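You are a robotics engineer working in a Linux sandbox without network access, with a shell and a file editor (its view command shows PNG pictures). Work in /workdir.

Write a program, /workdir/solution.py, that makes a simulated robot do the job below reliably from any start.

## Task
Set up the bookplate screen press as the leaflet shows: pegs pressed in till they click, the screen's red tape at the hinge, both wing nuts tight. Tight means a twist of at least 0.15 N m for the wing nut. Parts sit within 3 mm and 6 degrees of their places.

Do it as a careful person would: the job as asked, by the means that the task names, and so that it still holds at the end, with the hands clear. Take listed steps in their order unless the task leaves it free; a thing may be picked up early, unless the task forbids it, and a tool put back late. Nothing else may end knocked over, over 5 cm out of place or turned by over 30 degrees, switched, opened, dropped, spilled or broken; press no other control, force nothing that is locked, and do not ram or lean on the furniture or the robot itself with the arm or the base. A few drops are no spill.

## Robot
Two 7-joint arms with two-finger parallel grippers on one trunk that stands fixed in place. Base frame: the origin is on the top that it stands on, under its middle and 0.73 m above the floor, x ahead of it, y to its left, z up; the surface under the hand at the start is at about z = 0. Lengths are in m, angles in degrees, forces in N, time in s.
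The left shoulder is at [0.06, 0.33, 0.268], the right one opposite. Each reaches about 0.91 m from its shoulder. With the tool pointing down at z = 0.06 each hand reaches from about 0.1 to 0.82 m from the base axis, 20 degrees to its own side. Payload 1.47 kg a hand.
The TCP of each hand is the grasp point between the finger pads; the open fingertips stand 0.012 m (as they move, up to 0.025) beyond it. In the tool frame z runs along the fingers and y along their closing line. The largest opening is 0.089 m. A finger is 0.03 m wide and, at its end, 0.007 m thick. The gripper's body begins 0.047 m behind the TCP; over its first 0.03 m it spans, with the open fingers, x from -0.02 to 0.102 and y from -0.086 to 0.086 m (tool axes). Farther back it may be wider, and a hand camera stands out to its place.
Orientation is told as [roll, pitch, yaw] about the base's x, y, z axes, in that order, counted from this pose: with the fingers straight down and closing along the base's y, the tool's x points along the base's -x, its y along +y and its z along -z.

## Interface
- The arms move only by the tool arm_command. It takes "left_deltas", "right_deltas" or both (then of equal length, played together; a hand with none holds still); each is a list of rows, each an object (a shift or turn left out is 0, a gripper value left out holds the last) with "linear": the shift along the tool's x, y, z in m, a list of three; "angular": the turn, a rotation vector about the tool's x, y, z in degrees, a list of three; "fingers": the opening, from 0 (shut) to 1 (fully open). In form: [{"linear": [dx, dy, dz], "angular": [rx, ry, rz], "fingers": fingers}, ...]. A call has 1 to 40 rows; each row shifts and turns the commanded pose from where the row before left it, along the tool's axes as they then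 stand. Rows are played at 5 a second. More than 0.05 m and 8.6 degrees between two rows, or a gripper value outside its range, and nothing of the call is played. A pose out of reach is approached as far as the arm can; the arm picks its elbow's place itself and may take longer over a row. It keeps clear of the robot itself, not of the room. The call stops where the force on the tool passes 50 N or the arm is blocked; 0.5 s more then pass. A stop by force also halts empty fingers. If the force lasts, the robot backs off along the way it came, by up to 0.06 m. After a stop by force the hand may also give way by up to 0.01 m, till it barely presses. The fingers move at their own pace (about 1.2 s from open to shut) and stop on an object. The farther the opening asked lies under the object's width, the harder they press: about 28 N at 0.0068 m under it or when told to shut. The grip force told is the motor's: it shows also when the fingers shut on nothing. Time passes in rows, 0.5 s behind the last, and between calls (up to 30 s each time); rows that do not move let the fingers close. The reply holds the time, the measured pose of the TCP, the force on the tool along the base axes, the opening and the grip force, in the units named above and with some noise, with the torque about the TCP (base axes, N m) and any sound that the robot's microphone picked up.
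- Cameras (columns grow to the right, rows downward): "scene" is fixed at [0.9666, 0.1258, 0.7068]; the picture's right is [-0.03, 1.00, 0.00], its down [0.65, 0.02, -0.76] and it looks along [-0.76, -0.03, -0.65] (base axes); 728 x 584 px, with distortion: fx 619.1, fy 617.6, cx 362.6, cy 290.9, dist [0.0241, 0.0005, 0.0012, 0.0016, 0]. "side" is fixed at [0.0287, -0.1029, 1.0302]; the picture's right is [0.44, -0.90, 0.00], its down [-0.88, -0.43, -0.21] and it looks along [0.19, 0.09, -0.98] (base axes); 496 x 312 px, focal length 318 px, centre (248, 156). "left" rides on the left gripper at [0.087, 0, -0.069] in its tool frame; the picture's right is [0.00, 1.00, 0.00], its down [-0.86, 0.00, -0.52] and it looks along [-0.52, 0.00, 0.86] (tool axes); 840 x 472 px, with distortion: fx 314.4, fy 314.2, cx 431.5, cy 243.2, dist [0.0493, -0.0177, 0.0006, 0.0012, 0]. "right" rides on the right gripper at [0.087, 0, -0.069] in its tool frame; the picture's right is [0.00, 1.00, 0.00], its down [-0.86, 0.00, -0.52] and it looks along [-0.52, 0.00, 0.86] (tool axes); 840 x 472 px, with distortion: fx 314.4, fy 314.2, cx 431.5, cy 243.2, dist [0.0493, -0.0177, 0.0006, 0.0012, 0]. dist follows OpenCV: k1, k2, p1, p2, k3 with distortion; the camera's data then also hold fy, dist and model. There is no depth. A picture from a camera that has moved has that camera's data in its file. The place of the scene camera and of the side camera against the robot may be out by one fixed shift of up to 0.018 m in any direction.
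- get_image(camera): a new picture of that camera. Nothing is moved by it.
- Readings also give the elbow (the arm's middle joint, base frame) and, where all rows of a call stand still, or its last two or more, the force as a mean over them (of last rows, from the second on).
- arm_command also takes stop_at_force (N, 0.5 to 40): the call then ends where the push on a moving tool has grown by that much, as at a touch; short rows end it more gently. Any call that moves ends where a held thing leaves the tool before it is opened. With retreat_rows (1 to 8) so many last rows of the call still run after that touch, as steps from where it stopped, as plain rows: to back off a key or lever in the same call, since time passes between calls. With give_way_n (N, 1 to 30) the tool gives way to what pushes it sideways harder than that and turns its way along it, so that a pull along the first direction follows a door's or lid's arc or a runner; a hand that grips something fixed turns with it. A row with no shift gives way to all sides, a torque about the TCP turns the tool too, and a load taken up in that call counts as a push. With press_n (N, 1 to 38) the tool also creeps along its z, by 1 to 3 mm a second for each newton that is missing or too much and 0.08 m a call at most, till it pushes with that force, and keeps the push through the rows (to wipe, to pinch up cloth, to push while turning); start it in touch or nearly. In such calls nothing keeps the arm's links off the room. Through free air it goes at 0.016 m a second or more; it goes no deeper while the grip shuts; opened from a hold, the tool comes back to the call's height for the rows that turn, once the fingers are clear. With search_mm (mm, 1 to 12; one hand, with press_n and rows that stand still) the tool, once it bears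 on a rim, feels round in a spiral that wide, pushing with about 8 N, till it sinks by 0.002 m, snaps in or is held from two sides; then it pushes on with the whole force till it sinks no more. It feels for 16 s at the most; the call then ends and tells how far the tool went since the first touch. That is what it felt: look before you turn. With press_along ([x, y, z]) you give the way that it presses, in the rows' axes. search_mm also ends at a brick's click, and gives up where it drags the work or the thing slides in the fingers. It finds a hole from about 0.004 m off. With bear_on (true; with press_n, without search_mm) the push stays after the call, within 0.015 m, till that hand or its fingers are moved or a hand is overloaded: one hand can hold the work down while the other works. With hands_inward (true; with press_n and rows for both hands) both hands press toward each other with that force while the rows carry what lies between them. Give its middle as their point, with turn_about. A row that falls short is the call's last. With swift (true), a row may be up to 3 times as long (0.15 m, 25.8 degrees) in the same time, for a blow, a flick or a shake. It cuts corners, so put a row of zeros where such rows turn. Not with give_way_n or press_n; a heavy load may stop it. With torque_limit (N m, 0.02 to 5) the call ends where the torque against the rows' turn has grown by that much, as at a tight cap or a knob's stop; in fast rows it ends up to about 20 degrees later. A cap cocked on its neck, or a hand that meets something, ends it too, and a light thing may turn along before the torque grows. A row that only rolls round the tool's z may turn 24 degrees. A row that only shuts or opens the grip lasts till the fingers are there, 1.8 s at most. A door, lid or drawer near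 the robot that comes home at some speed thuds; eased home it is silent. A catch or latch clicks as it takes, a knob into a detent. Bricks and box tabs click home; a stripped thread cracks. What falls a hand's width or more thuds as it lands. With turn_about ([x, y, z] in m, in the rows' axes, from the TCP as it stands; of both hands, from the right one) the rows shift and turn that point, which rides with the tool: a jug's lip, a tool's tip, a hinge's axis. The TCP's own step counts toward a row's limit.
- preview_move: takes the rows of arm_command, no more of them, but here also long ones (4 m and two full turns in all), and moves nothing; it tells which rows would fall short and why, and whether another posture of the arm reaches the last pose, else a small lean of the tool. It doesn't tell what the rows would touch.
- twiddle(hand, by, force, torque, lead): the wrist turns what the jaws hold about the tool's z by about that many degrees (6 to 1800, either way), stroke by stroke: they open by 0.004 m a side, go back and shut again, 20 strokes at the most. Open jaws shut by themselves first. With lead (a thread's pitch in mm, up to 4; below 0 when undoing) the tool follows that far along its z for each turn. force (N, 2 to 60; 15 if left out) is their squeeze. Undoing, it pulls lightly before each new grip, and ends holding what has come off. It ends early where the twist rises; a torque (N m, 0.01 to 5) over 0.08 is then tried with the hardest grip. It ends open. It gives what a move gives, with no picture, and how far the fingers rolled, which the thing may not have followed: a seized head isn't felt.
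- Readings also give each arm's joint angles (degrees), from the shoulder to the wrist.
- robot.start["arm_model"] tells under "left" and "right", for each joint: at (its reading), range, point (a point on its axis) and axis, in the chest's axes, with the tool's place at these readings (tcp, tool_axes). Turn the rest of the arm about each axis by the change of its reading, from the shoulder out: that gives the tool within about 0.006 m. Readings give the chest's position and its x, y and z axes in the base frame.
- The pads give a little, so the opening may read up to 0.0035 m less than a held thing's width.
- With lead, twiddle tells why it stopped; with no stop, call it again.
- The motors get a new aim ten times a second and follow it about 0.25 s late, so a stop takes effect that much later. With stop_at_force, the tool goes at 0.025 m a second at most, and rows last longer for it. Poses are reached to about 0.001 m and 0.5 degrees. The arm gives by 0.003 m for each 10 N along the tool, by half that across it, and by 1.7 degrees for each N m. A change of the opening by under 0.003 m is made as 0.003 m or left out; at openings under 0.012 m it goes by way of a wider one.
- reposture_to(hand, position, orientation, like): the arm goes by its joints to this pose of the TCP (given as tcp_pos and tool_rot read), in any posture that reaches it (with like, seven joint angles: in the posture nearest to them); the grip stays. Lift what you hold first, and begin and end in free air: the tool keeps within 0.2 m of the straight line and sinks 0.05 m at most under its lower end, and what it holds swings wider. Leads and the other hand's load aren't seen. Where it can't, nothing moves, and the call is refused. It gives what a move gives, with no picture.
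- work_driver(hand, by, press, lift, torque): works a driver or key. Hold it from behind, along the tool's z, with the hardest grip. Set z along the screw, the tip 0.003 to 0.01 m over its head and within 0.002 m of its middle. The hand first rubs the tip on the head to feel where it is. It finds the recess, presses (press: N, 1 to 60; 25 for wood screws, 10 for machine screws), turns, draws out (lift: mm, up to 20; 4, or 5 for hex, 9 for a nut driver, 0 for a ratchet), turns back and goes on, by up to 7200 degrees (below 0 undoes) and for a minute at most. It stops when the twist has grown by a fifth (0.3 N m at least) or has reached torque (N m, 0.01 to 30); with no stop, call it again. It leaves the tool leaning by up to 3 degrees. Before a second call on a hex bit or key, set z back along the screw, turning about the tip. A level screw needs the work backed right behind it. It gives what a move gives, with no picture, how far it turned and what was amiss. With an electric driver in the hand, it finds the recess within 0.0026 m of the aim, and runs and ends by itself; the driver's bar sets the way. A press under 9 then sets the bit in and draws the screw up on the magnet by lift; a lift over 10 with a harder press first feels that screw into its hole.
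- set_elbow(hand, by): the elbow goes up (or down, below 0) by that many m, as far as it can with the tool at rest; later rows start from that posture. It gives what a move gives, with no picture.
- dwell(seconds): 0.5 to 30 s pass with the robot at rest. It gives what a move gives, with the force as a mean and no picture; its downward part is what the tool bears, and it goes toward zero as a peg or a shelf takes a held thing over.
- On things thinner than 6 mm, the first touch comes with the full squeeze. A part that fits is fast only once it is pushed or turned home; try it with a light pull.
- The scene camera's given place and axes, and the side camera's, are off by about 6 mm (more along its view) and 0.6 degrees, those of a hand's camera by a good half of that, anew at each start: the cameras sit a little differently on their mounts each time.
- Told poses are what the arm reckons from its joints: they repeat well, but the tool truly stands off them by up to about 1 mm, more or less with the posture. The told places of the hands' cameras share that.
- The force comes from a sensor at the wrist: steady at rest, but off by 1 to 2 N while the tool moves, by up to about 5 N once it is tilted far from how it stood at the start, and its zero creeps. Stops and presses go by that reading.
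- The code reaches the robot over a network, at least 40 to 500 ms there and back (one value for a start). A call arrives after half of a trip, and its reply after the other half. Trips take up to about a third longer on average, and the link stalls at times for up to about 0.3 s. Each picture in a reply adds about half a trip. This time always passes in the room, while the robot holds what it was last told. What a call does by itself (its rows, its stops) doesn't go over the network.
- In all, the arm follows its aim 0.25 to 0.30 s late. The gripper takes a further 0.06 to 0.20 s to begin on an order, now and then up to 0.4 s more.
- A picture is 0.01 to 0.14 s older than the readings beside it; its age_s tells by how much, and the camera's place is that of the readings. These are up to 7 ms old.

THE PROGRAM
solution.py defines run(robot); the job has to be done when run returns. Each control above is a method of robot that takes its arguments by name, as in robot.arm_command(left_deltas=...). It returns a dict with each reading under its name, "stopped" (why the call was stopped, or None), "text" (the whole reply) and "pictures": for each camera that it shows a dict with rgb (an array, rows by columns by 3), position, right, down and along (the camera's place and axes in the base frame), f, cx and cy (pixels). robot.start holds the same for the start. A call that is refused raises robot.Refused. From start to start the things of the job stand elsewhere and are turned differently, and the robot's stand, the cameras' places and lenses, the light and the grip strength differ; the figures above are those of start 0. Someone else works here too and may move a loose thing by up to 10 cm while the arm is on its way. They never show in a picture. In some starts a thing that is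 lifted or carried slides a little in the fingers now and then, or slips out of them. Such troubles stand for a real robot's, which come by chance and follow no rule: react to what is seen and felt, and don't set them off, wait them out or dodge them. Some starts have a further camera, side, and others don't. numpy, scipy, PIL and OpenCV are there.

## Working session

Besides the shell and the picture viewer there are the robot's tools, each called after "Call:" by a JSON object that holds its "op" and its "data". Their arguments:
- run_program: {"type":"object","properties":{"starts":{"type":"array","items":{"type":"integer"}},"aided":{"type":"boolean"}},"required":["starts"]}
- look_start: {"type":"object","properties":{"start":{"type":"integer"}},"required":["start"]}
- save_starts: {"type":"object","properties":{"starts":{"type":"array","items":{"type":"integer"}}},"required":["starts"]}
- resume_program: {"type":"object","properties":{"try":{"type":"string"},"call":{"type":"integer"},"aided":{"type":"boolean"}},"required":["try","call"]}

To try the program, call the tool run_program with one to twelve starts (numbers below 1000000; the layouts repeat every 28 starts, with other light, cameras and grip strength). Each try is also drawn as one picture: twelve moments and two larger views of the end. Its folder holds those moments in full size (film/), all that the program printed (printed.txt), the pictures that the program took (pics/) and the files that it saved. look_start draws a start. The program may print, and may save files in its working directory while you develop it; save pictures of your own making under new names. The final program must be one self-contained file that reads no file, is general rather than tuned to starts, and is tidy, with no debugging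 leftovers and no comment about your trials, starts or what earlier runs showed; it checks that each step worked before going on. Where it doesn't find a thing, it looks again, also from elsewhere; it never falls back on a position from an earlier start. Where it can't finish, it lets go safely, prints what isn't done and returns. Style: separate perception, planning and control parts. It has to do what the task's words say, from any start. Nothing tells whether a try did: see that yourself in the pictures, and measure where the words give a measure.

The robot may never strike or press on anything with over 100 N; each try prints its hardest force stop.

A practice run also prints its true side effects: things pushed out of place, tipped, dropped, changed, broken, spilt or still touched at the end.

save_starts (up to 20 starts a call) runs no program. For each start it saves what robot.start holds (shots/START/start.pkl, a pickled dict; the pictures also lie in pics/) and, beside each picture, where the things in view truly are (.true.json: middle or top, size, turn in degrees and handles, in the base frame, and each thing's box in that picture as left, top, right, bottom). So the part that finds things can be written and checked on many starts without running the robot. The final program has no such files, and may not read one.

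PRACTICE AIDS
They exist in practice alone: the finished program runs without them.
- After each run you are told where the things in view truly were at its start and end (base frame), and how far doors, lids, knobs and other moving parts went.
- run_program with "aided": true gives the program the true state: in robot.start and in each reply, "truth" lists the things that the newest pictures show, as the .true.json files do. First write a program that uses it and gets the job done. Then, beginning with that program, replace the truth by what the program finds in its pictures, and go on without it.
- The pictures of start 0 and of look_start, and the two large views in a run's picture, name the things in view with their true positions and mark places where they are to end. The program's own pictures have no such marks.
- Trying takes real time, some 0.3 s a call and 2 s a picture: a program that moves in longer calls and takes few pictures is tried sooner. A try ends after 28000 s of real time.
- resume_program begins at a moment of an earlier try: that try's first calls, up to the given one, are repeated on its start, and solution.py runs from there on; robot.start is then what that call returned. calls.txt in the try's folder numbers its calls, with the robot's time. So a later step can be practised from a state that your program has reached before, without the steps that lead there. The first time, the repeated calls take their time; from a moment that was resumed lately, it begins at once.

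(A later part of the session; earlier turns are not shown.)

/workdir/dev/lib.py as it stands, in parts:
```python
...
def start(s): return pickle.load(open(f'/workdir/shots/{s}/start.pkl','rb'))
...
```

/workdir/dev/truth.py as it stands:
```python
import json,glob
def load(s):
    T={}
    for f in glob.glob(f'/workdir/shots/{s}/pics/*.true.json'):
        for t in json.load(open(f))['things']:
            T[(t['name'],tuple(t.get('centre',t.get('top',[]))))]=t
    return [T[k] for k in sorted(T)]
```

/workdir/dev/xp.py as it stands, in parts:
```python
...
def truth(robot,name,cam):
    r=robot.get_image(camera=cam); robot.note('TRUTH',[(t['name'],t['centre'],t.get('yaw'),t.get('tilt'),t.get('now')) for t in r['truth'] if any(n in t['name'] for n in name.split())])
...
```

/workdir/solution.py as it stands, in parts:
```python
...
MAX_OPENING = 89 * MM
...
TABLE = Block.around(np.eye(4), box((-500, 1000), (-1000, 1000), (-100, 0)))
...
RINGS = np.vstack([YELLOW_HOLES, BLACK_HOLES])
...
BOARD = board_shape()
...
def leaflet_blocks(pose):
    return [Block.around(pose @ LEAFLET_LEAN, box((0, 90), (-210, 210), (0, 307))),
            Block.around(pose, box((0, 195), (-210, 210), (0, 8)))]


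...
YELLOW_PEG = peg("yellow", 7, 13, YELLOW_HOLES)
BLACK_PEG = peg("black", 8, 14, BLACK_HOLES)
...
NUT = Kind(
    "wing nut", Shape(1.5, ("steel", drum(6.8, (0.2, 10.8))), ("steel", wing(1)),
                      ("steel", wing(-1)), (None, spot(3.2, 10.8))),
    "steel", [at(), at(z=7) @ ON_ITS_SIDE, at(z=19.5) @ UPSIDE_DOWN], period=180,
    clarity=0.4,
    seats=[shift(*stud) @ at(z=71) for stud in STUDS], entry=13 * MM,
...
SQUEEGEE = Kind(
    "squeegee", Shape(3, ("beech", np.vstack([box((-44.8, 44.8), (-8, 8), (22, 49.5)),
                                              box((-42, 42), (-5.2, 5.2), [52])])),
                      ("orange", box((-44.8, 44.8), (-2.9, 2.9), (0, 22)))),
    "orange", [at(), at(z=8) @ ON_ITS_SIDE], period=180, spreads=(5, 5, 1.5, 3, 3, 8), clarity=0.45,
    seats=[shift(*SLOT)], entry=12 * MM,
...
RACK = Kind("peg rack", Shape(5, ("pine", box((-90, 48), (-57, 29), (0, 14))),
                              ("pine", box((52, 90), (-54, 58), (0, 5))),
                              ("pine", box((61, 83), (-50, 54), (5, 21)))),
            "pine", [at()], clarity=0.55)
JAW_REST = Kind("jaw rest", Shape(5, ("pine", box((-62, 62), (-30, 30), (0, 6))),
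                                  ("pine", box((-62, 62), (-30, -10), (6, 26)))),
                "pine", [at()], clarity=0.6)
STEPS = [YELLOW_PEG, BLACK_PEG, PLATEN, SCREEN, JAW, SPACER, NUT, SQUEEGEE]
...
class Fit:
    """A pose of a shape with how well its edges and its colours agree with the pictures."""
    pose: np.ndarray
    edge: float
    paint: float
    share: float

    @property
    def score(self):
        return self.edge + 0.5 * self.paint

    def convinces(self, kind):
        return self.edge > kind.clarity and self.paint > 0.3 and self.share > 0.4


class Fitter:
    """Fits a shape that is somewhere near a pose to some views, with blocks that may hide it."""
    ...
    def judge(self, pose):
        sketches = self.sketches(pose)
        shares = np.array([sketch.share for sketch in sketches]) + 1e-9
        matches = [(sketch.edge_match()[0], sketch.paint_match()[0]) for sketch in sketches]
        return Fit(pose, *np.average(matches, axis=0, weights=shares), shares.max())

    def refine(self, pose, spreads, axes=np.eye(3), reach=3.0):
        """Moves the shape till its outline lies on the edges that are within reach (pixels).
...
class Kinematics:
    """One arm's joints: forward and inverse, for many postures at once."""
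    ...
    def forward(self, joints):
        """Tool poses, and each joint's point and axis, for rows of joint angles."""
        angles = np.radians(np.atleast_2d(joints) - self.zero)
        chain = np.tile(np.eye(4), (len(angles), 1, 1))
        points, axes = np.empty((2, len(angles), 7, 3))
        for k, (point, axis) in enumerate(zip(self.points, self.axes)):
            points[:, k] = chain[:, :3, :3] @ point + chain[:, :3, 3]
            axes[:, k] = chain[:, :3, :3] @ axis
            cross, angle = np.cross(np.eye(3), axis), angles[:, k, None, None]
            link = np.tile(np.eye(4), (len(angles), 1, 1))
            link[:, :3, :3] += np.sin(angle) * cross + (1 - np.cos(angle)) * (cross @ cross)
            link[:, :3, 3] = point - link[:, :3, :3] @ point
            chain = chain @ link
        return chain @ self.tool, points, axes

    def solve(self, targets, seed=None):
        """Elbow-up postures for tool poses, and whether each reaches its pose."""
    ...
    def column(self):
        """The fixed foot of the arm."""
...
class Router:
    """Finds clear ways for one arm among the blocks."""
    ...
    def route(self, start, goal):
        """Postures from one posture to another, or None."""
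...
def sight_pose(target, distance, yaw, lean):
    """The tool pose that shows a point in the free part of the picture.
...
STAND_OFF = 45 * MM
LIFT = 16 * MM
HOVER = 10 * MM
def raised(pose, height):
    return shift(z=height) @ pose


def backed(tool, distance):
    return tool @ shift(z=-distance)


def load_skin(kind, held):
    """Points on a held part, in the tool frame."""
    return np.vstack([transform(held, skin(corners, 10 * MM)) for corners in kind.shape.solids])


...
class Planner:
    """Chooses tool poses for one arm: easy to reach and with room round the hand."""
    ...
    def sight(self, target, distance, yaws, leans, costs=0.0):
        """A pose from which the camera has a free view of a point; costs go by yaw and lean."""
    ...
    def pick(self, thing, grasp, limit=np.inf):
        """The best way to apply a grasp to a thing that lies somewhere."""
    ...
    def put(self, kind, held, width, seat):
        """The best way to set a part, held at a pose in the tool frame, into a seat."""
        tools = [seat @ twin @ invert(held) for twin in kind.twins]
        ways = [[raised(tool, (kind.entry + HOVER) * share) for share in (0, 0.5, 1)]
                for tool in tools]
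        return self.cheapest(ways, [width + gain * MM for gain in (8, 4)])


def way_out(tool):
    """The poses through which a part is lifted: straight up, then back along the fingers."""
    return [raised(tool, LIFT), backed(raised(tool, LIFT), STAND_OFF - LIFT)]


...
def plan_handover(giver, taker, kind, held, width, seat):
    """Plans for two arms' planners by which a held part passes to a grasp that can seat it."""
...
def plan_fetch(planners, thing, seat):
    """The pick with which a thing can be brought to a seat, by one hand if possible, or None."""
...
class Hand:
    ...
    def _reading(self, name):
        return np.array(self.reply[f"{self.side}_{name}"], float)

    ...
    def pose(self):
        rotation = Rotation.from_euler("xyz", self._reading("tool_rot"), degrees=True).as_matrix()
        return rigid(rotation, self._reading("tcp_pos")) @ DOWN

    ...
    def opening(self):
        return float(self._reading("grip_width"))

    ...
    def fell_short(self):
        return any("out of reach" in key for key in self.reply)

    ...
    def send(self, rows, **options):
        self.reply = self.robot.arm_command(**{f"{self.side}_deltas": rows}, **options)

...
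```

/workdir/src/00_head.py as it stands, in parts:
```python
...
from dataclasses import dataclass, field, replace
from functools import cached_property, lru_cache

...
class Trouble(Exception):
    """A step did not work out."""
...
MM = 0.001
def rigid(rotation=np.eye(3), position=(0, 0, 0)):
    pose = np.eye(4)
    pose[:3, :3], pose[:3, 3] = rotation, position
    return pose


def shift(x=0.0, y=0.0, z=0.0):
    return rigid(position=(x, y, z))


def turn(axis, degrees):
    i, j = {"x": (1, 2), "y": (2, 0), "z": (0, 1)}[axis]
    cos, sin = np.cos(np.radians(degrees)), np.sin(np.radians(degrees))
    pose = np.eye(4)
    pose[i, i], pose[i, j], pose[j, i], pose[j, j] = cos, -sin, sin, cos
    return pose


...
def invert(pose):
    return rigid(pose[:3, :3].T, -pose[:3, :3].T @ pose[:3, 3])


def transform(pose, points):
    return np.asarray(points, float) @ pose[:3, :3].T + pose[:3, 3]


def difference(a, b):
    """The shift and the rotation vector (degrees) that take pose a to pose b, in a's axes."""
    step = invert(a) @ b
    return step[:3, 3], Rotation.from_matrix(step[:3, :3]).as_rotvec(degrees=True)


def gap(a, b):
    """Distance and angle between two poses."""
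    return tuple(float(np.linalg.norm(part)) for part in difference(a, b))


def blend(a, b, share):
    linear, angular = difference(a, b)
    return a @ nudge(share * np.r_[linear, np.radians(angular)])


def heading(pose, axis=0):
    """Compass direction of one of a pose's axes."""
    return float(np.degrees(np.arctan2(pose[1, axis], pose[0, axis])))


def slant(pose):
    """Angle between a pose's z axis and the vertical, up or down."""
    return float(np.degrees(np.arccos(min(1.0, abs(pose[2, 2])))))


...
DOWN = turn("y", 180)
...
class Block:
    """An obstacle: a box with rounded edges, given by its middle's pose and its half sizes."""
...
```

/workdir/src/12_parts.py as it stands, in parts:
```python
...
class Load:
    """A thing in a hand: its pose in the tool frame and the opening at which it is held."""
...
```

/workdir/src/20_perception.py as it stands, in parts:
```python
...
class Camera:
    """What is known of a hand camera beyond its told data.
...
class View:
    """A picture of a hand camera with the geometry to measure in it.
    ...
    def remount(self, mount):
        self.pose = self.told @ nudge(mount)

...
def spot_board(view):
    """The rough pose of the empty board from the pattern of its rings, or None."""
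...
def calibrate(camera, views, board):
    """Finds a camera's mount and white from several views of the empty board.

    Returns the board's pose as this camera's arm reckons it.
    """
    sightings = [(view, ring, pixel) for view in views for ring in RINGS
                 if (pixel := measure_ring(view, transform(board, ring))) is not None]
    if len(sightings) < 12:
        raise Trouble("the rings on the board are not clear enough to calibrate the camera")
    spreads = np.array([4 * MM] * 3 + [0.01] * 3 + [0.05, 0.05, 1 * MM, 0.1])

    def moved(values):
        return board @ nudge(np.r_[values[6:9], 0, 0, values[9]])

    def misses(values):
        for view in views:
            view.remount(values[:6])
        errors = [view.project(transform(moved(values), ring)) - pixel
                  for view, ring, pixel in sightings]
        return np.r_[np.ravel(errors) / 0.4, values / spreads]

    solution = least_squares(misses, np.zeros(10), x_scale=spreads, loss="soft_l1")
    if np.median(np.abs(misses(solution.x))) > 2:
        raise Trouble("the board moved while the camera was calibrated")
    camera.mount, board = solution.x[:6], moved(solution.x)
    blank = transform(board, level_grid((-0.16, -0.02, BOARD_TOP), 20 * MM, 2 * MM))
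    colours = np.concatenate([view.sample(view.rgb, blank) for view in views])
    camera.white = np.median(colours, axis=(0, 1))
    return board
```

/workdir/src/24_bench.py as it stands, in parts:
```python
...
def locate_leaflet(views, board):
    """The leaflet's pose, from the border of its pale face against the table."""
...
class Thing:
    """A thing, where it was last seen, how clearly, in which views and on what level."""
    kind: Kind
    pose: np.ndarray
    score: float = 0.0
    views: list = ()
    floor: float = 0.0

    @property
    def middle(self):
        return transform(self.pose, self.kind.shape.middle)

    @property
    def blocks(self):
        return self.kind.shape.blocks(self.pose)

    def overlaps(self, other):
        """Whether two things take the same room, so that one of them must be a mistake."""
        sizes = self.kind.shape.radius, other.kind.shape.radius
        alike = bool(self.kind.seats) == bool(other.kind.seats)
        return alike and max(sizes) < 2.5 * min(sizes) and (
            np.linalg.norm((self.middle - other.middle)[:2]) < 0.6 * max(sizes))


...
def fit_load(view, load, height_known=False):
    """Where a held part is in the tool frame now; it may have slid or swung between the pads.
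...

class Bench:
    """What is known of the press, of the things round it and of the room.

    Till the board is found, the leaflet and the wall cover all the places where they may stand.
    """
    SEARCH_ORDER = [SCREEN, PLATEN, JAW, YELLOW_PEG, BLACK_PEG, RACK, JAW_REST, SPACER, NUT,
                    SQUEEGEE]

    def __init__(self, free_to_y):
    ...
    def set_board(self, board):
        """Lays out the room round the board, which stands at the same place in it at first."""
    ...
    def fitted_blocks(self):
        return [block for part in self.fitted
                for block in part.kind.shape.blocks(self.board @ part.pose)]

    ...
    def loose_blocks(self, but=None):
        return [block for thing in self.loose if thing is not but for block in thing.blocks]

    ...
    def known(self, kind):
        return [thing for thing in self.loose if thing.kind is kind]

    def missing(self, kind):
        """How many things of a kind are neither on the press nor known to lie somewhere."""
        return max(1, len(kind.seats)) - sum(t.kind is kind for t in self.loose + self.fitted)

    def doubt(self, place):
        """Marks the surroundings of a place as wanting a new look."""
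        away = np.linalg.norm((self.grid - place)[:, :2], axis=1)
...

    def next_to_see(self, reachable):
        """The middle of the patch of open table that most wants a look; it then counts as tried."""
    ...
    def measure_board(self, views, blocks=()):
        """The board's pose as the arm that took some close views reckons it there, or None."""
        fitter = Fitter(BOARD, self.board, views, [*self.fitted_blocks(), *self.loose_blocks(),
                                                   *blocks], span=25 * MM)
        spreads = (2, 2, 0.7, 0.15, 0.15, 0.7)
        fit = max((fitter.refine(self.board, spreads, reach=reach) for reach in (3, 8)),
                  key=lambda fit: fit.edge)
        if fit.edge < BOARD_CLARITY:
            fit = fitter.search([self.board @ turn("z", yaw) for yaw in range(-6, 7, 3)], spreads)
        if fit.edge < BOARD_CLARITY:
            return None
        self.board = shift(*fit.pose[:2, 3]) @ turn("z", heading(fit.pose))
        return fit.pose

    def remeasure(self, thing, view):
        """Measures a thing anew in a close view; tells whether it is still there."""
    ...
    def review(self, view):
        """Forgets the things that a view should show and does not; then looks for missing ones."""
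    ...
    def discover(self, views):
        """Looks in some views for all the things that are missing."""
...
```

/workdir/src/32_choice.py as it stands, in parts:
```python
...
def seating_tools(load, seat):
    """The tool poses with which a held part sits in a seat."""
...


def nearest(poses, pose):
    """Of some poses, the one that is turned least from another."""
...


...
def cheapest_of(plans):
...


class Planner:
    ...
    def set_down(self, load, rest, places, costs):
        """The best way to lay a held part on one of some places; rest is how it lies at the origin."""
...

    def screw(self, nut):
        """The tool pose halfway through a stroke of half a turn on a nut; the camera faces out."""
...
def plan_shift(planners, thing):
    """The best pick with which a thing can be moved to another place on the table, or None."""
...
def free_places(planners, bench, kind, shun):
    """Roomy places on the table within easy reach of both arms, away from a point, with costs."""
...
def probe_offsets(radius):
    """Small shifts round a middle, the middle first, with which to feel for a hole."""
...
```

```bash
cd /workdir && python3 - <<'E'
import sys,cv2,numpy as np; sys.path.insert(0,'dev')
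import truth,glob
ims=[]
for s in (12,13):
    print(s,[(t['name'],t['centre'][:2],t.get('yaw')) for t in truth.load(s) if t['name'] in('leaflet','hinge bar')], glob.glob(f'shots/{s}/pics/*.png'))
    ims.append(cv2.imread(glob.glob(f'shots/{s}/pics/*scene.png')[0]))
h=min(i.shape[0] for i in ims)
cv2.imwrite('/tmp/a.png',np.hstack([i[:h] for i in ims]))
for s in range(28):
    T=truth.load(s); L=[t for t in T if t['name']=='leaflet']; H=[t for t in T if 'hinge' in t['name']]
    if L and H: print(s,np.round((np.array(L[0]['centre'][:2])-H[0]['pivot'][:2])*1e3),L[0]['yaw'],end=' | ')
E
```

```text
12 [('hinge bar', [0.427, 0.03], None)] ['shots/12/pics/000_scene.png', 'shots/12/pics/000_left.png', 'shots/12/pics/000_right.png', 'shots/12/pics/000_side.png']
13 [('hinge bar', [0.377, 0.18], None), ('leaflet', [0.569, 0.16], -89.0)] ['shots/13/pics/000_scene.png', 'shots/13/pics/000_left.png', 'shots/13/pics/000_right.png', 'shots/13/pics/000_side.png']
0 [168.   0.] -92.0 | 3 [164. -37.] -91.0 | 4 [164.  48.] -89.0 | 6 [172.   0.] -90.0 | 10 [164.  21.] -92.0 | 13 [162. -20.] -89.0 | 15 [172.   0.] -90.0 | 21 [155.  29.] -89.0 | 22 [165.  52.] -90.0 | 24 [159. -36.] -89.0 | 25 [172.   0.] -90.0 | 27 [157. -71.] -88.0 | 
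```

View /tmp/a.png

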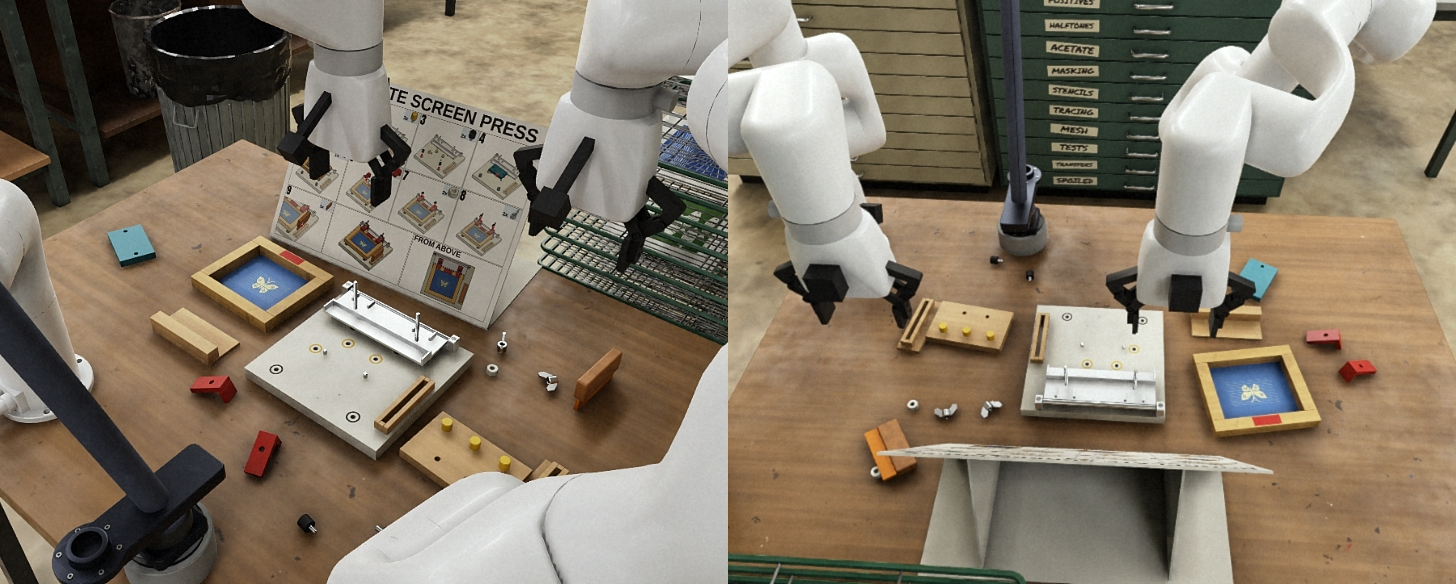

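```bash
cd /workdir && cat > src/40_control.py <<'E'


# ======================================================================================
# Control
# ======================================================================================

class Hand:
    """One arm with its gripper and camera. It keeps track of its aim, the commanded pose."""
    ROW_SHIFT, ROW_TURN, CALL_ROWS = 40 * MM, 8.0, 40
    STIFFNESS = 2 / MM
    TOUCH = 8.0

    def __init__(self, robot, side):
        self.robot, self.side, self.sign = robot, side, 1 if side == "left" else -1
        self.kinematics, self.camera = Kinematics(robot.start, side), Camera()
        self.reply, self.load, self.tare = robot.start, None, np.zeros(3)
        self.aim = self.pose
        self.park = shift(0.2, self.sign * 0.52, 0.26) @ turn("z", self.sign * 100) @ DOWN
        self.parked_blocks = self.kinematics.blocks(self.kinematics.solve(self.park)[0][0],
                                                    self.park, MAX_OPENING)

    # ---- Readings

    def _reading(self, name):
        return np.array(self.reply[f"{self.side}_{name}"], float)

    @property
    def pose(self):
        rotation = Rotation.from_euler("xyz", self._reading("tool_rot"), degrees=True).as_matrix()
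        return rigid(rotation, self._reading("tcp_pos")) @ DOWN

    @property
    def joints(self):
        return self._reading("joint angles")

    @property
    def opening(self):
        return float(self._reading("grip_width"))

    @property
    def force(self):
        return self._reading("force") - self.tare

    @property
    def twist(self):
        return float(self._reading("moment")[2])

    @property
    def clicked(self):
        return "snap" in str(self.reply.get("heard"))

    @property
    def blocks(self):
        held = self.load.kind.shape.blocks(self.pose @ self.load.pose) if self.load else []
        return self.kinematics.blocks(self.joints, self.pose, self.opening) + held

    def holds(self, width, slack=0.0):
        """Whether the fingers have stopped on something of that width."""
        return max(width / 2, width - 4 * MM) < self.opening < width + slack + 2.5 * MM

    # ---- Free moves

    def _send(self, rows, **options):
        self.reply = self.robot.arm_command(**{f"{self.side}_deltas": rows}, **options)

    def follow(self, poses, step=ROW_SHIFT, twist=ROW_TURN, **options):
        """Moves through some poses; tells whether nothing stopped the hand."""
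        marks = [self.aim]
        for goal in poses:
            start, (distance, angle) = marks[-1], gap(marks[-1], goal)
            count = max(1, int(np.ceil(max(distance / step, angle / twist) - 1e-6)))
            marks += [blend(start, goal, (k + 1) / count) for k in range(count)]
        rows = [dict(zip(("linear", "angular"), (part.tolist() for part in difference(a, b))))
                for a, b in zip(marks, marks[1:])]
        for first in range(0, len(rows), self.CALL_ROWS):
            self._send(rows[first:first + self.CALL_ROWS], **options)
            if self.reply["stopped"] or any("out of reach" in key for key in self.reply):
                self.aim = self.pose
                return False
        self.aim = poses[-1]
        return True

    def move(self, *poses, **options):
        """Moves through some poses, and makes sure of it."""
        if not self.follow(poses, **options):
            if self.reply["stopped"] or np.any(np.greater(gap(self.pose, poses[-1]), (4 * MM, 3))):
                raise Trouble(f"the {self.side} hand fell short ({self.reply['stopped']})")

    def sweep(self, path, goal):
        """Follows a route of postures to a goal pose, in stretches between which the elbow is
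        raised again."""
        poses, first = [*self.kinematics.forward(path[:-1])[0], goal], 0
        while first < len(path):
            swing = np.abs(path[first:] - path[first]) * (1, 1, 1, 0.5, 0.5, 0.5, 0.3)
            last = first + np.argmax(np.append(swing.max(1) > 45, True))
            kept = [self.aim]
            for pose, after in zip(poses[first:last], poses[first + 1:last]):
                if np.any(np.greater(gap(kept[-1], after), (self.ROW_SHIFT, self.ROW_TURN))):
                    kept.append(pose)
            self.move(*kept[1:], poses[last - 1])
            elbow = self.kinematics.forward(path[last - 1])[1][0, 3]
            if np.linalg.norm(self._reading("elbow") - elbow) > 0.06:
                self.raise_elbow()
            first = last
        self.settle(1.5 * MM)

    def raise_elbow(self):
        self.reply = self.robot.set_elbow(hand=self.side, by=0.1)
        if self.reply["stopped"]:
            self.aim = self.pose
            raise Trouble(f"the {self.side} arm was stopped ({self.reply['stopped']})")

    def settle(self, tolerance=0.5 * MM):
        """Corrects what the tool is off its aim in free air."""
        goal = self.aim
        for _ in range(4):
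            distance, angle = gap(self.pose, goal)
            if distance < tolerance and angle < 0.5:
                break
            self.aim = blend(goal, self.pose, 1.0 if distance > 1.5 * MM else 0.6)
            self.move(goal)
            self.aim = goal

    def grip(self, opening):
        if abs(opening - self.opening) > 1.5 * MM:
            self._send([{"fingers": float(np.clip(opening / MAX_OPENING, 0, 1))}])

    def rest(self):
        """Comes to rest in free air and takes what the wrist then bears as no force."""
        self.reply = self.robot.dwell(seconds=0.5)
        self.tare = self._reading("force")

    def look(self, others):
        self.rest()
        picture = self.robot.get_image(camera=self.side)["pictures"][self.side]
        return View(picture, self.pose, self.opening, self.camera,
                    [*others, *self.kinematics.column()])

    # ---- Moves that expect a touch

    def advance(self, goal):
        """Goes straight to a pose unless it touches something; returns how far it fell short."""
        if self.follow([goal], step=5 * MM, stop_at_force=self.TOUCH):
            return 0.0
        return gap(self.pose, goal)[0]

    def lower(self, goal, limit):
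        """Steps down onto a pose till it meets a force or hears a click; returns its height over it.

        In free air the tool is kept over the goal; in touch it gives way to side forces, and goes
        against the outward creep of an arm that pushes down.
        """
        inward = (self.kinematics.base - goal[:3, 3])[:2]
        inward /= np.linalg.norm(inward)
        for _ in range(70):
            force, miss = self.force, (goal - self.pose)[:3, 3]
            if force[2] > limit or miss[2] > 5 * MM:
                break
            if np.linalg.norm(force) < 1.2:
                drop, side = 2 * MM, 0.5 * miss[:2] * (np.linalg.norm(miss[:2]) > 0.4 * MM)
            else:
                drop, side = 1.2 * MM, 0.7 * force[:2] / self.STIFFNESS
                side += 0.5 * drop * inward * (force[2] > 2)
            self.move(shift(*side, -drop) @ self.aim)
            if self.clicked:
                break
        return self.pose[2, 3] - goal[2, 3]

    def relax(self, push=1.0):
        """Gives way till only a light push downward is left."""
        for _ in range(4):
            excess = self.force - (0, 0, push)
            if np.linalg.norm(excess) < 1.8:
                break
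            drift = self.pose[:3, 3] - self.aim[:3, 3]
            share = 1 - push / max(push, self.force[2])
            step = share * drift if self.force[2] > 5 else 0.8 * excess / self.STIFFNESS
            self.move(shift(*step) @ self.aim)

    def roll(self, angle, sink, torque, pace):
        """Turns about the tool's axis while sinking; tells whether the torque was reached."""
        self.follow([self.aim @ shift(z=sink * share) @ turn("z", angle * share)
                     for share in (0.5, 1)], twist=pace, torque_limit=torque)
        if self.reply["stopped"] and "torque" not in self.reply["stopped"]:
            raise Trouble(f"the {self.side} hand was stopped ({self.reply['stopped']})")
        return bool(self.reply["stopped"])


class Rig:
    """Both arms among the things on the bench; while one works, the other is parked."""

    def __init__(self, robot):
        self.hands = {side: Hand(robot, side) for side in ("left", "right")}
        self.bench = Bench(min(-0.42, self.hands["right"].pose[1, 3] - 0.14))
        self.shunned = []

    def other(self, hand):
        return self.hands["right" if hand.side == "left" else "left"]

    def surroundings(self, but=None):
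        return self.bench.blocks(but) + self.bench.walls + [TABLE]

    def planner(self, hand, but=None):
        return Planner(hand.side, hand.kinematics,
                       self.surroundings(but) + self.other(hand).parked_blocks, self.shunned)

    def planners(self, but=None):
        return [self.planner(hand, but) for hand in self.hands.values()]

    def move(self, hand, goal, joints=None):
        """Brings a hand to a pose by a clear way, with the other hand staying where it is."""
        router = Router(hand.kinematics, self.surroundings() + self.other(hand).blocks,
                        round(hand.opening, 3), hand.load and load_skin(hand.load))
        path = router.route(hand.joints, hand.kinematics.solve(goal, joints)[0][0])
        if path is None:
            raise Trouble(f"there is no clear way for the {hand.side} hand")
        hand.sweep(path, goal)

    def park(self, hand):
        if gap(hand.pose, hand.park)[0] > 10 * MM:
            self.move(hand, hand.park)

    def travel(self, hand, goal, joints=None):
        self.park(self.other(hand))
        self.move(hand, goal, joints)

    def look(self, hand):
        return hand.look(self.other(hand).blocks)

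    def view_of(self, target, distance, yaw, lean, hands=None):
        """A picture of a point from about the given direction, or None if no hand can take it."""
        hands = hands or [hand for hand in self.hands.values() if not hand.load]
        plans = [self.planner(hand).sight(target, distance, yaw, lean) for hand in hands]
        plan = cheapest_of(plan and replace(plan, cost=plan.cost + gap(hand.pose, plan.tool)[0])
                           for hand, plan in zip(hands, plans))
        if plan is None:
            return None
        hand = self.hands[plan.side]
        self.travel(hand, plan.tool, plan.joints)
        return self.look(hand)
E
cat > src/50_job.py <<'E'


# ======================================================================================
# The job
# ======================================================================================

class Scout:
    """Moves the cameras about to find the press and its parts."""
    SEARCH_LOOKS = 24

    def __init__(self, rig):
        self.rig, self.bench, self.looks = rig, rig.bench, 0

    def survey(self):
        """Finds the board, calibrates both cameras on it and maps the table."""
        rig, bench = self.rig, self.bench
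        for hand in sorted(rig.hands.values(), key=lambda hand: hand.sign * hand.pose[1, 3]):
            rig.park(hand)
        views = self._find_board()
        for hand in reversed(rig.hands.values()):
            end = 0.5 + hand.sign * bench.board[1, 3]
            for y in np.linspace(0.1, end, int(np.ceil((end - 0.1) / 0.21)) + 1)[1:]:
                views.append(self._overview(hand, 0.28, y))
            self._calibrate(hand)
        for view in views:
            view.remount(view.camera.mount)
        bench.leaflet = leaflet_blocks(locate_leaflet(views, bench.board))
        bench.discover(views)
        for _ in range(6):
            if any(bench.missing(kind) for kind in STEPS):
                self._look_further()

    def _overview(self, hand, x, y):
        self.rig.travel(hand, sight_pose((x, hand.sign * y, 0), 0.35, hand.sign * 90, 0))
        return self.rig.look(hand)

    def _find_board(self):
        views = []
        for x, y in ((0.3, 0.1), (0.33, 0.0), (0.27, 0.2)):
            views += [self._overview(hand, x, y) for hand in self.rig.hands.values()]
            for view in views[-2:]:
                if (board := spot_board(view)) is not None:
                    self.bench.set_board(board)
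                    return views
        raise Trouble("the press board was not found")

    def _calibrate(self, hand):
        middle = transform(self.bench.board, RINGS.mean(0))
        away = middle - hand.kinematics.base
        bearing = np.degrees(np.arctan2(away[1], away[0]))
        for distance in (0.23, 0.2):
            views = [self.rig.view_of(middle, distance, bearing + hand.sign * yaw, lean, [hand])
                     for yaw, lean in ((310, 10), (240, 35), (180, 0), (120, 35), (50, 0))]
            board = calibrate(hand.camera, list(filter(None, views)), self.bench.board)
            if board is not None:
                self.bench.board = board
                return
        raise Trouble(f"the {hand.side} camera could not be calibrated on the board's rings")

    def _look_further(self):
        """Takes a close look at the part of the table that has been seen least."""
        def reachable(points):
            return np.min([np.linalg.norm(points - hand.kinematics.base, axis=1)
                           for hand in self.rig.hands.values()], axis=0) < 0.78

        self.looks += 1
        view = self.rig.view_of(self.bench.next_to_see(reachable), 0.24, 137.5 * self.looks, 15)
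        if view:
            self.bench.review(view)

    def find(self, kind, looks):
        """Looks round till a thing of a kind is known; tells whether one is."""
        for _ in range(looks):
            if not self.bench.known(kind):
                self._look_further()
        return bool(self.bench.known(kind))


class Handler:
    """Picks things up, passes them on and lays them down."""

    def __init__(self, rig):
        self.rig, self.bench = rig, rig.bench

    def pick_up(self, thing, plan):
        """Grasps a thing; returns the hand, or None if a close look calls for another plan."""
        rig, hand = self.rig, self.rig.hands[plan.side]
        rig.travel(hand, backed(plan.tool, STAND_OFF), plan.joints)
        hand.grip(plan.opening)
        view = rig.look(hand)
        present = self.bench.remeasure(thing, view)
        self.bench.review(view)
        plan = present and rig.planner(hand, thing).pick(thing, plan.grasp, near=plan.tool)
        if not plan or thing not in self.bench.loose:
            return None
        hand.grip(plan.opening)
        rig.shunned.append(plan.tool)
        self._close_on(hand, thing, plan)
        rig.shunned.pop()
        self.bench.loose.remove(thing)
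        first, second = way_out(hand.aim)
        hand.move(first, step=5 * MM)
        hand.move(second)
        self.check_load(hand)
        return hand

    def _close_on(self, hand, thing, plan):
        """Goes the last way onto a thing and shuts the fingers on it."""
        tool, grasp = plan.tool, plan.grasp
        hand.move(backed(tool, min(STAND_OFF, gap(hand.pose, tool)[0])))
        short = hand.advance(backed(tool, 8 * MM))
        if not short:
            hand.settle(0.7 * MM)
            short = hand.advance(tool)
        if short > 2.5 * MM:
            raise Trouble(f"the fingers touched something on their way to the {thing.kind.name}")
        hand.grip(0)
        if not hand.holds(grasp.width, grasp.slack):
            hand.grip(plan.opening)
            raise Trouble(f"the fingers did not close on the {thing.kind.name}")
        off = difference(tool, hand.pose)[0] * (1, 0, 1)
        hand.load = Load(thing.kind, invert(tool @ shift(*off)) @ thing.pose, hand.opening)

    def check_load(self, hand):
        if not hand.holds(hand.load.width) and hand.opening < hand.load.width / 2:
            raise Trouble(f"the {hand.load.kind.name} slipped out of the fingers")

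    def hand_over(self, giver, seat):
        """Passes what a hand holds to the other, in a grasp that can seat it; returns that hand."""
        rig, taker, load = self.rig, self.rig.other(giver), giver.load
        plans = plan_handover(rig.planner(giver), rig.planner(taker), load, seat)
        if not plans:
            raise Trouble(f"the hands cannot meet to pass the {load.kind.name}")
        give, take = plans
        on_part = invert(give.tool @ load.pose) @ take.tool
        rig.travel(giver, give.tool, give.joints)
        load.pose = fit_load(rig.look(giver), load)
        self.check_load(giver)
        pose, views = giver.pose @ load.pose, []
        rig.move(taker, backed(pose @ on_part, 2 * STAND_OFF), take.joints)
        taker.grip(take.opening)
        for distance in (2 * STAND_OFF, STAND_OFF, 15 * MM):
            if views and taker.advance(backed(pose @ on_part, distance)):
                raise Trouble("the hands touched each other")
            views.append(taker.look(giver.body_blocks))
            pose = fit_offered(views, load.kind, pose)
        self._close_on(taker, Thing(load.kind, pose), replace(take, tool=pose @ on_part))
        giver.load = None
        giver.grip(give.opening)
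        giver.move(backed(giver.aim, 20 * MM), step=5 * MM)
        giver.move(backed(giver.aim, 2 * STAND_OFF - 20 * MM))
        taker.rest()
        self.check_load(taker)
        return taker

    def lay_down(self, hand, rest, shun):
        """Lays what a hand holds on a free place, lying as in a given pose at the origin."""
        rig, load = self.rig, hand.load
        places = free_places(rig.planners(), self.bench, load.kind, shun)
        plan = rig.planner(hand).set_down(load, rest, *places)
        if not plan:
            raise Trouble(f"there is no place to lay the {load.kind.name} down")
        rig.travel(hand, way_out(plan.tool)[-1], plan.joints)
        hand.move(raised(plan.tool, LIFT))
        hand.rest()
        self.check_load(hand)
        hand.lower(plan.tool, 2.0)
        hand.relax()
        thing = Thing(load.kind, hand.pose @ load.pose)
        hand.load = None
        hand.grip(plan.opening)
        hand.move(backed(hand.aim, STAND_OFF))
        self.bench.loose.append(thing)
        view = rig.look(hand)
        self.bench.remeasure(thing, view)
        self.bench.review(view)

    def set_aside(self, thing):
        """Moves a thing to where it is easy to get at; tells whether it can be picked up at all."""
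        plan = plan_shift(self.rig.planners(thing), thing)
        if plan and (hand := self.pick_up(thing, plan)):
            corners = transform(thing.pose, thing.kind.shape.corners)
            self.lay_down(hand, shift(*-thing.middle[:2], -corners[:, 2].min()) @ thing.pose,
                          thing.middle)
        return bool(plan)


class Job:
    """Sets the parts on the press one after the other."""
    ATTEMPTS = 6
    PEG_PUSH = 32.0
    TORQUE = 0.3

    def __init__(self, robot):
        self.rig = Rig(robot)
        self.bench, self.scout, self.handler = self.rig.bench, Scout(self.rig), Handler(self.rig)
        self.refused = robot.Refused

    def steps(self):
        """Each step's name with the action that does it."""
        yield "finding the press and its parts", self.scout.survey
        for kind in STEPS:
            for number, seat in enumerate(kind.seats, 1):
                name = f"{kind.name} {number}" if len(kind.seats) > 1 else kind.name
                yield name, partial(self.install, kind, seat)
                if kind is NUT:
                    yield f"tightening {name}", partial(self.tighten, seat)

    def attempt(self, name, action):
        """Tries a step till it works; tells whether it did."""
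        for _ in range(self.ATTEMPTS):
            try:
                action()
                return True
            except (Trouble, self.refused) as trouble:
                print(f"{name}: {trouble}")
                self.recover()
        return False

    def install(self, kind, seat):
        hand = self.fetch(kind, self.bench.board @ seat)
        plan = self.seat(hand, seat)
        load, hand.load = hand.load, None
        hand.relax()
        hand.grip(plan.opening)
        hand.move(raised(hand.aim, 10 * MM), step=5 * MM)
        hand.move(raised(hand.aim, STAND_OFF - 10 * MM))
        self.confirm(hand, kind, invert(self.bench.board) @ plan.tool @ load.pose)

    def fetch(self, kind, seat):
        """Gets a thing of a kind into a grasp that can seat it; returns the hand."""
        for _ in range(8):
            self.search(kind)
            plans = [(plan_fetch(self.rig.planners(thing), thing, seat), thing)
                     for thing in self.bench.known(kind)]
            plans = [(plan, thing) for plan, thing in plans if plan]
            if not plans:
                self.make_way(kind)
                continue
            plan, thing = min(plans, key=lambda entry: entry[0].cost)
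            if hand := self.handler.pick_up(thing, plan):
                return self.handler.hand_over(hand, seat) if plan.grasp in kind.takes else hand
        raise Trouble(f"no {kind.name} could be picked up")

    def search(self, kind):
        """Makes sure that a thing of a kind is known; it may lie under a fallen squeegee."""
        if not self.scout.find(kind, 6):
            for thing in self.bench.known(SQUEEGEE):
                if slant(thing.pose) > 45:
                    self.bench.doubt(thing.middle)
                    self.handler.set_aside(thing)
            if not self.scout.find(kind, 16):
                raise Trouble(f"no {kind.name} was found")

    def make_way(self, kind):
        """Moves a thing that cannot be fetched from where it lies, or else one of its neighbours."""
        wanted = self.bench.known(kind)
        neighbours = {thing: min(block.distance(other.middle) for block in thing.blocks
                                 for other in wanted)
                      for thing in self.bench.loose if thing.kind.seats}
        for thing in sorted(neighbours, key=neighbours.get):
            if neighbours[thing] < 0.1 and self.handler.set_aside(thing):
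                return
        raise Trouble(f"the {kind.name} lies where no hand can get at it")

    def seat(self, hand, seat):
        """Brings what a hand holds into a seat; returns the plan with the tool's last goal."""
        load, kind = hand.load, hand.load.kind
        plan, board = self.hover(hand, seat)
        height = kind.rims[0]
        for radius in (1.1 * MM, 1.7 * MM, 2.4 * MM):
            for offset in probe_offsets(radius):
                goal = nearest(seating_tools(load, board @ seat), hand.aim)
                aim = shift(*turn("z", heading(goal, 1) - 90)[:2, :2] @ offset) @ goal
                hand.move(raised(aim, height + 2.5 * MM))
                hand.settle()
                hand.rest()
                self.handler.check_load(hand)
                height = hand.lower(aim, 5.0)
                if height < kind.play + 2.8 * MM or hand.clicked:
                    if kind in (YELLOW_PEG, BLACK_PEG):
                        self.press_home(hand, aim)
                    return replace(plan, tool=goal)
                hand.move(raised(aim, height + 2.5 * MM))
                if not offset.any():
                    rim = min(kind.rims, key=lambda rim: abs(rim - height))
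                    if abs(rim - height) > 1 * MM:
                        load.pose = invert(goal) @ raised(goal @ load.pose, rim - height)
                        height = rim
                    board = self.measure(hand, height_known=True)
        raise Trouble(f"the {kind.name} did not go into its place")

    def hover(self, hand, seat):
        """Holds a part over its seat; returns the plan and the board's pose as seen from there."""
        load = hand.load
        for _ in range(3):
            plan = self.rig.planner(hand).put(load, self.bench.board @ seat)
            if not plan:
                raise Trouble(f"the {load.kind.name} cannot be seated as it is held")
            self.rig.travel(hand, raised(plan.tool, load.kind.rims[0] + HOVER), plan.joints)
            board = self.measure(hand)
            goal = nearest(seating_tools(load, board @ seat), plan.tool)
            if np.all(np.less(gap(goal, plan.tool), (5 * MM, 5))):
                return plan, board
        raise Trouble(f"the {load.kind.name} does not keep still in the fingers")

    def measure(self, hand, height_known=False):
        """Measures the held part and the board in one picture; returns the board's pose."""
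        view, load = self.rig.look(hand), hand.load
        self.handler.check_load(hand)
        load.pose = fit_load(view, load, height_known)
        board = self.bench.measure_board([view], load.kind.shape.blocks(view.tool @ load.pose))
        return self.bench.board if board is None else board

    def press_home(self, hand, goal):
        if not hand.clicked:
            hand.lower(goal, self.PEG_PUSH)
        if not hand.clicked:
            raise Trouble("the peg did not click")

    def confirm(self, hand, kind, pose):
        """Checks in a picture that a part sits at a pose on the board."""
        view = self.rig.look(hand)
        self.bench.fitted.append(Thing(kind, pose))

    def tighten(self, seat):
        """Runs a wing nut down its stud by half turns till it takes the torque."""
        rig, bench = self.rig, self.bench
        nut = min((part for part in bench.fitted if part.kind is NUT),
                  key=lambda part: gap(part.pose, seat)[0])
        bench.fitted.remove(nut)
        try:
            plan = cheapest_of(plan and replace(plan, cost=plan.cost + gap(hand.pose, plan.tool)[0])
                               for hand in rig.hands.values()
                               for plan in [rig.planner(hand).screw(bench.board @ seat)])
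            hand = rig.hands[plan.side]
            angle = (heading(plan.tool) - heading(bench.board @ nut.pose) + 90) % 180 - 90
            rig.travel(hand, raised(plan.tool @ turn("z", angle), STAND_OFF), plan.joints)
            hand.grip(WING_ROOM)
            view = rig.look(hand)
            height = NUT.play
            hand.advance(raised(plan.tool @ turn("z", angle), height))
            for stroke in range(20):
                hand.grip(0)
                hand.relax(3.0 if stroke < 2 else 1.0)
                sweep = 90 - angle
                if hand.roll(sweep, THREAD_LEAD * sweep / 360, self.TORQUE, 12):
                    break
                hand.relax()
                hand.grip(WING_ROOM)
                angle = -90
                hand.move(hand.aim @ turn("z", -90), hand.aim @ turn("z", -180), twist=23)
            hand.rest()
            hand.grip(WING_ROOM)
            hand.move(raised(hand.aim, STAND_OFF))
            view = rig.look(hand)
        finally:
            bench.fitted.append(nut)

    def recover(self):
        raise SystemExit

    def finish(self):
        for hand in self.rig.hands.values():
            self.rig.park(hand)
E
python3 - <<'E'
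p='/workdir/src/00_head.py'; s=open(p).read()
s=s.replace("from functools import cached_property, lru_cache","from functools import cached_property, lru_cache, partial")
open(p,'w').write(s.rstrip()+'\n')
p='/workdir/src/20_perception.py'; s=open(p).read()
s=s.replace('''    Returns the board's pose as this camera's arm reckons it.
''','''    Returns the board's pose as this camera's arm reckons it, or None if the views do not agree.
''')
s=s.replace('''        raise Trouble("the rings on the board are not clear enough to calibrate the camera")''','''        return None''')
s=s.replace('''        raise Trouble("the board moved while the camera was calibrated")''','''        return None''')
open(p,'w').write(s)
p='/workdir/src/40_control.py'; s=open(p).read()
s=s.replace('''    @property
    def blocks(self):
        held = self.load.kind.shape.blocks(self.pose @ self.load.pose) if self.load else []
        return self.kinematics.blocks(self.joints, self.pose, self.opening) + held
''','''    @property
    def body_blocks(self):
        return self.kinematics.blocks(self.joints, self.pose, self.opening)

    @property
    def blocks(self):
        held = self.load.kind.shape.blocks(self.pose @ self.load.pose) if self.load else []
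        return self.body_blocks + held
''')
open(p,'w').write(s)
p='/workdir/src/24_bench.py'; s=open(p).read()
s=s.replace('''class Bench:''','''def fit_offered(views, kind, pose):
    """Where a part that the other hand holds is, from views along the way up to it."""
    fitter = Fitter(kind.shape, pose, views, span=5 * MM)
    spreads = (3, 3, 3, 2, 2, 2)
    fit = fitter.refine(pose, spreads, reach=4)
    found = fitter.search([pose], spreads, views[-1].pose[:3, :3])
    return (found if found.score > fit.score + 0.03 else fit).pose


class Bench:''')
open(p,'w').write(s)
E
cat > dev/rec.py <<'E'

# ---------------- dev only
import pickle, time, traceback, os
np.set_printoptions(precision=1,suppress=True,linewidth=200)
class Rec:
    def __init__(s,robot): s.r=robot; s.start=robot.start; s.Refused=robot.Refused; s.log=[]; s.last=robot.start; s.n=0; s.tag=''; s.calls=[]; s.truth=None
    def __getattr__(s,name):
        def call(**k):
            s.n+=1; r=getattr(s.r,name)(**k)
            if name=='get_image':
                h=k['camera']; p=dict(r['pictures'][h]); p['png']=cv2.imencode('.png',p.pop('rgb'))[1]
                p.update(tag=s.tag,n=s.n,hand=h,read={a:v for a,v in s.last.items() if a not in('pictures','text','truth','arm_model')},truth=r.get('truth')); s.log.append(p); s.truth=r.get('truth')
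                s.calls.append(f"{s.n} PIC {h[0]} #{len(s.log)-1}")
            elif name!='preview_move':
                s.last=r
                h=k.get('hand') or ('left' if 'left_deltas' in k else 'right' if 'right_deltas' in k else None) or getattr(s,'h','left'); s.h=h
                ex={a:(v[-70:] if isinstance(v,str) else v) for a,v in r.items() if not (a.startswith('left_') or a.startswith('right_') or a.startswith('stopped in') or a in('text','truth','pictures','chest position','chest axes','t','stops so far') or 'joints allow' in a or 'mean' in a or name=='set_elbow') and v is not None}
                opt={a:v for a,v in k.items() if 'deltas' not in a and a not in('hand','position','orientation','like','seconds','by')}
                s.calls.append(f"{s.n} {r['t']} {name[:5]} {h[0]} {len(k.get(h+'_deltas',[]))} {opt} p{np.array(r[h+'_tcp_pos'])*1e3} r{r[h+'_tool_rot']} F{r[h+'_force']} M{r[h+'_moment']} w{r[h+'_grip_width']*1e3:.1f}/{r[h+'_finger_force']} q{np.round(r[h+'_joint angles']).astype(int)} {ex}")
            else: s.calls.append(f"{s.n} preview {r['text'][:150]}")
            return r
        return call
    def note(s,*a): s.calls.append('# '+' '.join(map(str,a)))
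    def save(s): pickle.dump(s.log,open('log.pkl','wb')); open('trace.txt','w').write('\n'.join(s.calls)+'\n')
E
cat > dev/spy.py <<'E'
KINDS={k.name:k for k in STEPS+[RACK,JAW_REST]}
class Pk(pickle.Pickler):
    def persistent_id(s,o): return ('K',o.name) if isinstance(o,Kind) else None
class Up(pickle.Unpickler):
    def persistent_load(s,p): return KINDS[p[1]]
    def find_class(s,m,n): return globals()[n] if n in('Thing','Block','Camera','Load') else super().find_class(m,n)
def plain(o): return {k:v for k,v in o.__dict__.items()}
def dump_state(job,robot,k):
    b=job.bench; B=lambda L:[(x.pose,x.half,x.radius) for x in L]; T=lambda L:[(t.kind.name,t.pose,t.score,t.floor) for t in L]
    st=dict(k=k,t=robot.last['t'],n=robot.n,board=b.board,table=b.table,leaflet=B(b.leaflet),seen=b.seen,loose=T(b.loose),fitted=T(b.fitted),
            hands={s:(h.camera.mount,h.camera.white,h.aim) for s,h in job.rig.hands.items()},start={a:robot.start[a] for a in('arm_model','chest axes','chest position')})
    pickle.dump(st,open(f'state{k}.pkl','wb'))
def load_state(job,st):
    b=job.bench; b.set_board(st['table']); b.board=st['board']; b.leaflet=[Block(*x) for x in st['leaflet']]; b.seen=st['seen']
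    b.loose[:]=[Thing(KINDS[n],p,s,(),f) for n,p,s,f in st['loose']]; b.fitted[:]=[Thing(KINDS[n],p,s,(),f) for n,p,s,f in st['fitted']]
    for s,h in job.rig.hands.items(): h.camera.mount,h.camera.white,h.aim=st['hands'][s]
def pz(T): return f"{T[:3,3]*1e3} h{heading(T):.1f} s{slant(T):.1f}"
def dz(a,b): l,r=difference(a,b); return f"{l*1e3}{r}"
def spy(robot):
    G=globals()
    def wrap(owner,name,post=None,pre=None):
        f=G[name] if owner is None else getattr(owner,name)
        def g(*a,**k):
            x=pre(*a,**k) if pre else None; t=time.process_time(); r=f(*a,**k)
            if post: robot.note(name,post(r,x,*a,**k),f'cpu{time.process_time()-t:.1f}')
            return r
        if owner is None: G[name]=g
        else: setattr(owner,name,g)
    def tr(kind,P):
        key={'jaw':'clamp','wing nut':'wing','yellow peg':'yellow','black peg':'black'}.get(kind.name,kind.name)
        c=[t for t in robot.truth or [] if key in t['name']]
        if not c: return ''
        t=min(c,key=lambda t:np.linalg.norm(np.array(t['centre'])-P)); return f"TRUE d{(P-t['centre'])*1e3} y{t.get('yaw')} t{t.get('tilt')}"
    wrap(None,'fit_load',lambda r,x,v,l,*a:f"{l.kind.name} {a} {dz(l.pose,r)} {tr(l.kind,transform(v.tool@r,l.kind.shape.middle))}")
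    wrap(None,'fit_offered',lambda r,x,v,k,p:f"{dz(p,r)} {tr(k,transform(r,k.shape.middle))}")
    wrap(Bench,'measure_board',lambda r,x,b,*a,**k:'NONE' if r is None else f"{dz(x,r)} {pz(r)} e{Fitter(BOARD,r,a[0],b.fitted_blocks()+b.loose_blocks()+list(a[1] if len(a)>1 else [])).judge(r).edge:.2f}",lambda b,*a,**k:b.board)
    wrap(Bench,'remeasure',lambda r,x,b,t,v:f"{t.kind.name} {r} {dz(x[0],t.pose)} sc{x[1]:.2f}>{t.score:.2f} {tr(t.kind,t.middle)}",lambda b,t,v:(t.pose,t.score))
    wrap(Bench,'forget',lambda r,x,b,t:f"{t.kind.name} {t.middle*1e3}")
    wrap(Bench,'discover',lambda r,x,b,v:' '.join(f"{t.kind.name}{(t.middle*1e3).round()}{t.score:.2f}" for t in b.loose if t not in x)+' missing:'+','.join(k.name for k in STEPS if b.missing(k)),lambda b,v:list(b.loose))
    wrap(Handler,'pick_up',None,lambda s,t,p:robot.note('PICK',t.kind.name,t.middle*1e3,p.side,f'cost{p.cost:.1f} slant{slant(p.tool):.0f} open{p.opening*1e3:.0f}'))
    wrap(Handler,'hand_over',None,lambda *a:robot.note('HANDOVER'))
    wrap(Handler,'lay_down',None,lambda *a:robot.note('LAYDOWN'))
    wrap(Hand,'lower',lambda r,x,h,g,l,*a,**k:f"limit{l} above{r*1e3:.1f} off{(h.pose-g)[:2,3]*1e3} F{h.force} click{int(h.clicked)}")
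    if 'more_spies' in G: more_spies(robot,wrap,tr)
def run(robot):
    robot=Rec(robot); st=None; t0=time.time()
    if RESUME:
        st=pickle.load(open(RESUME,'rb')); robot.start={**robot.start,**st['start']}; robot.n=st['n']
    spy(robot); job=Job(robot); P=print
    globals()['print']=lambda *a:(P(*a),robot.note('PRINT',*a))
    try:
        if st: load_state(job,st)
        for k,(name,action) in enumerate(job.steps()):
            if st and k<=st['k']: continue
            if k>LAST: break
            robot.tag=name; robot.note('STEP',k,name)
            if not job.attempt(name,action): P('GAVE UP',name); break
            dump_state(job,robot,k); robot.note('STATE',k,'call',robot.n)
        job.finish()
    except BaseException: P(traceback.format_exc()[-700:])
    finally: robot.save(); P(f'real {time.time()-t0:.0f}s cpu {time.process_time():.0f}s')
E
cat > dev/mk.sh <<'E'
#!/bin/bash
# mk.sh [state file] [last step] [extra tail]
cd /workdir; R=None; [ -n "$1" ] && [ "$1" != - ] && R="'/workdir/$1'"
echo "RESUME=$R; LAST=${2:-99}" > /tmp/cfg.py
cat $(ls src/*.py | grep -v 90_run) dev/rec.py /tmp/cfg.py dev/spy.py $3 > solution.py; python3 -m py_compile solution.py
E
chmod +x dev/mk.sh; dev/mk.sh
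```

```text
(no output)
```

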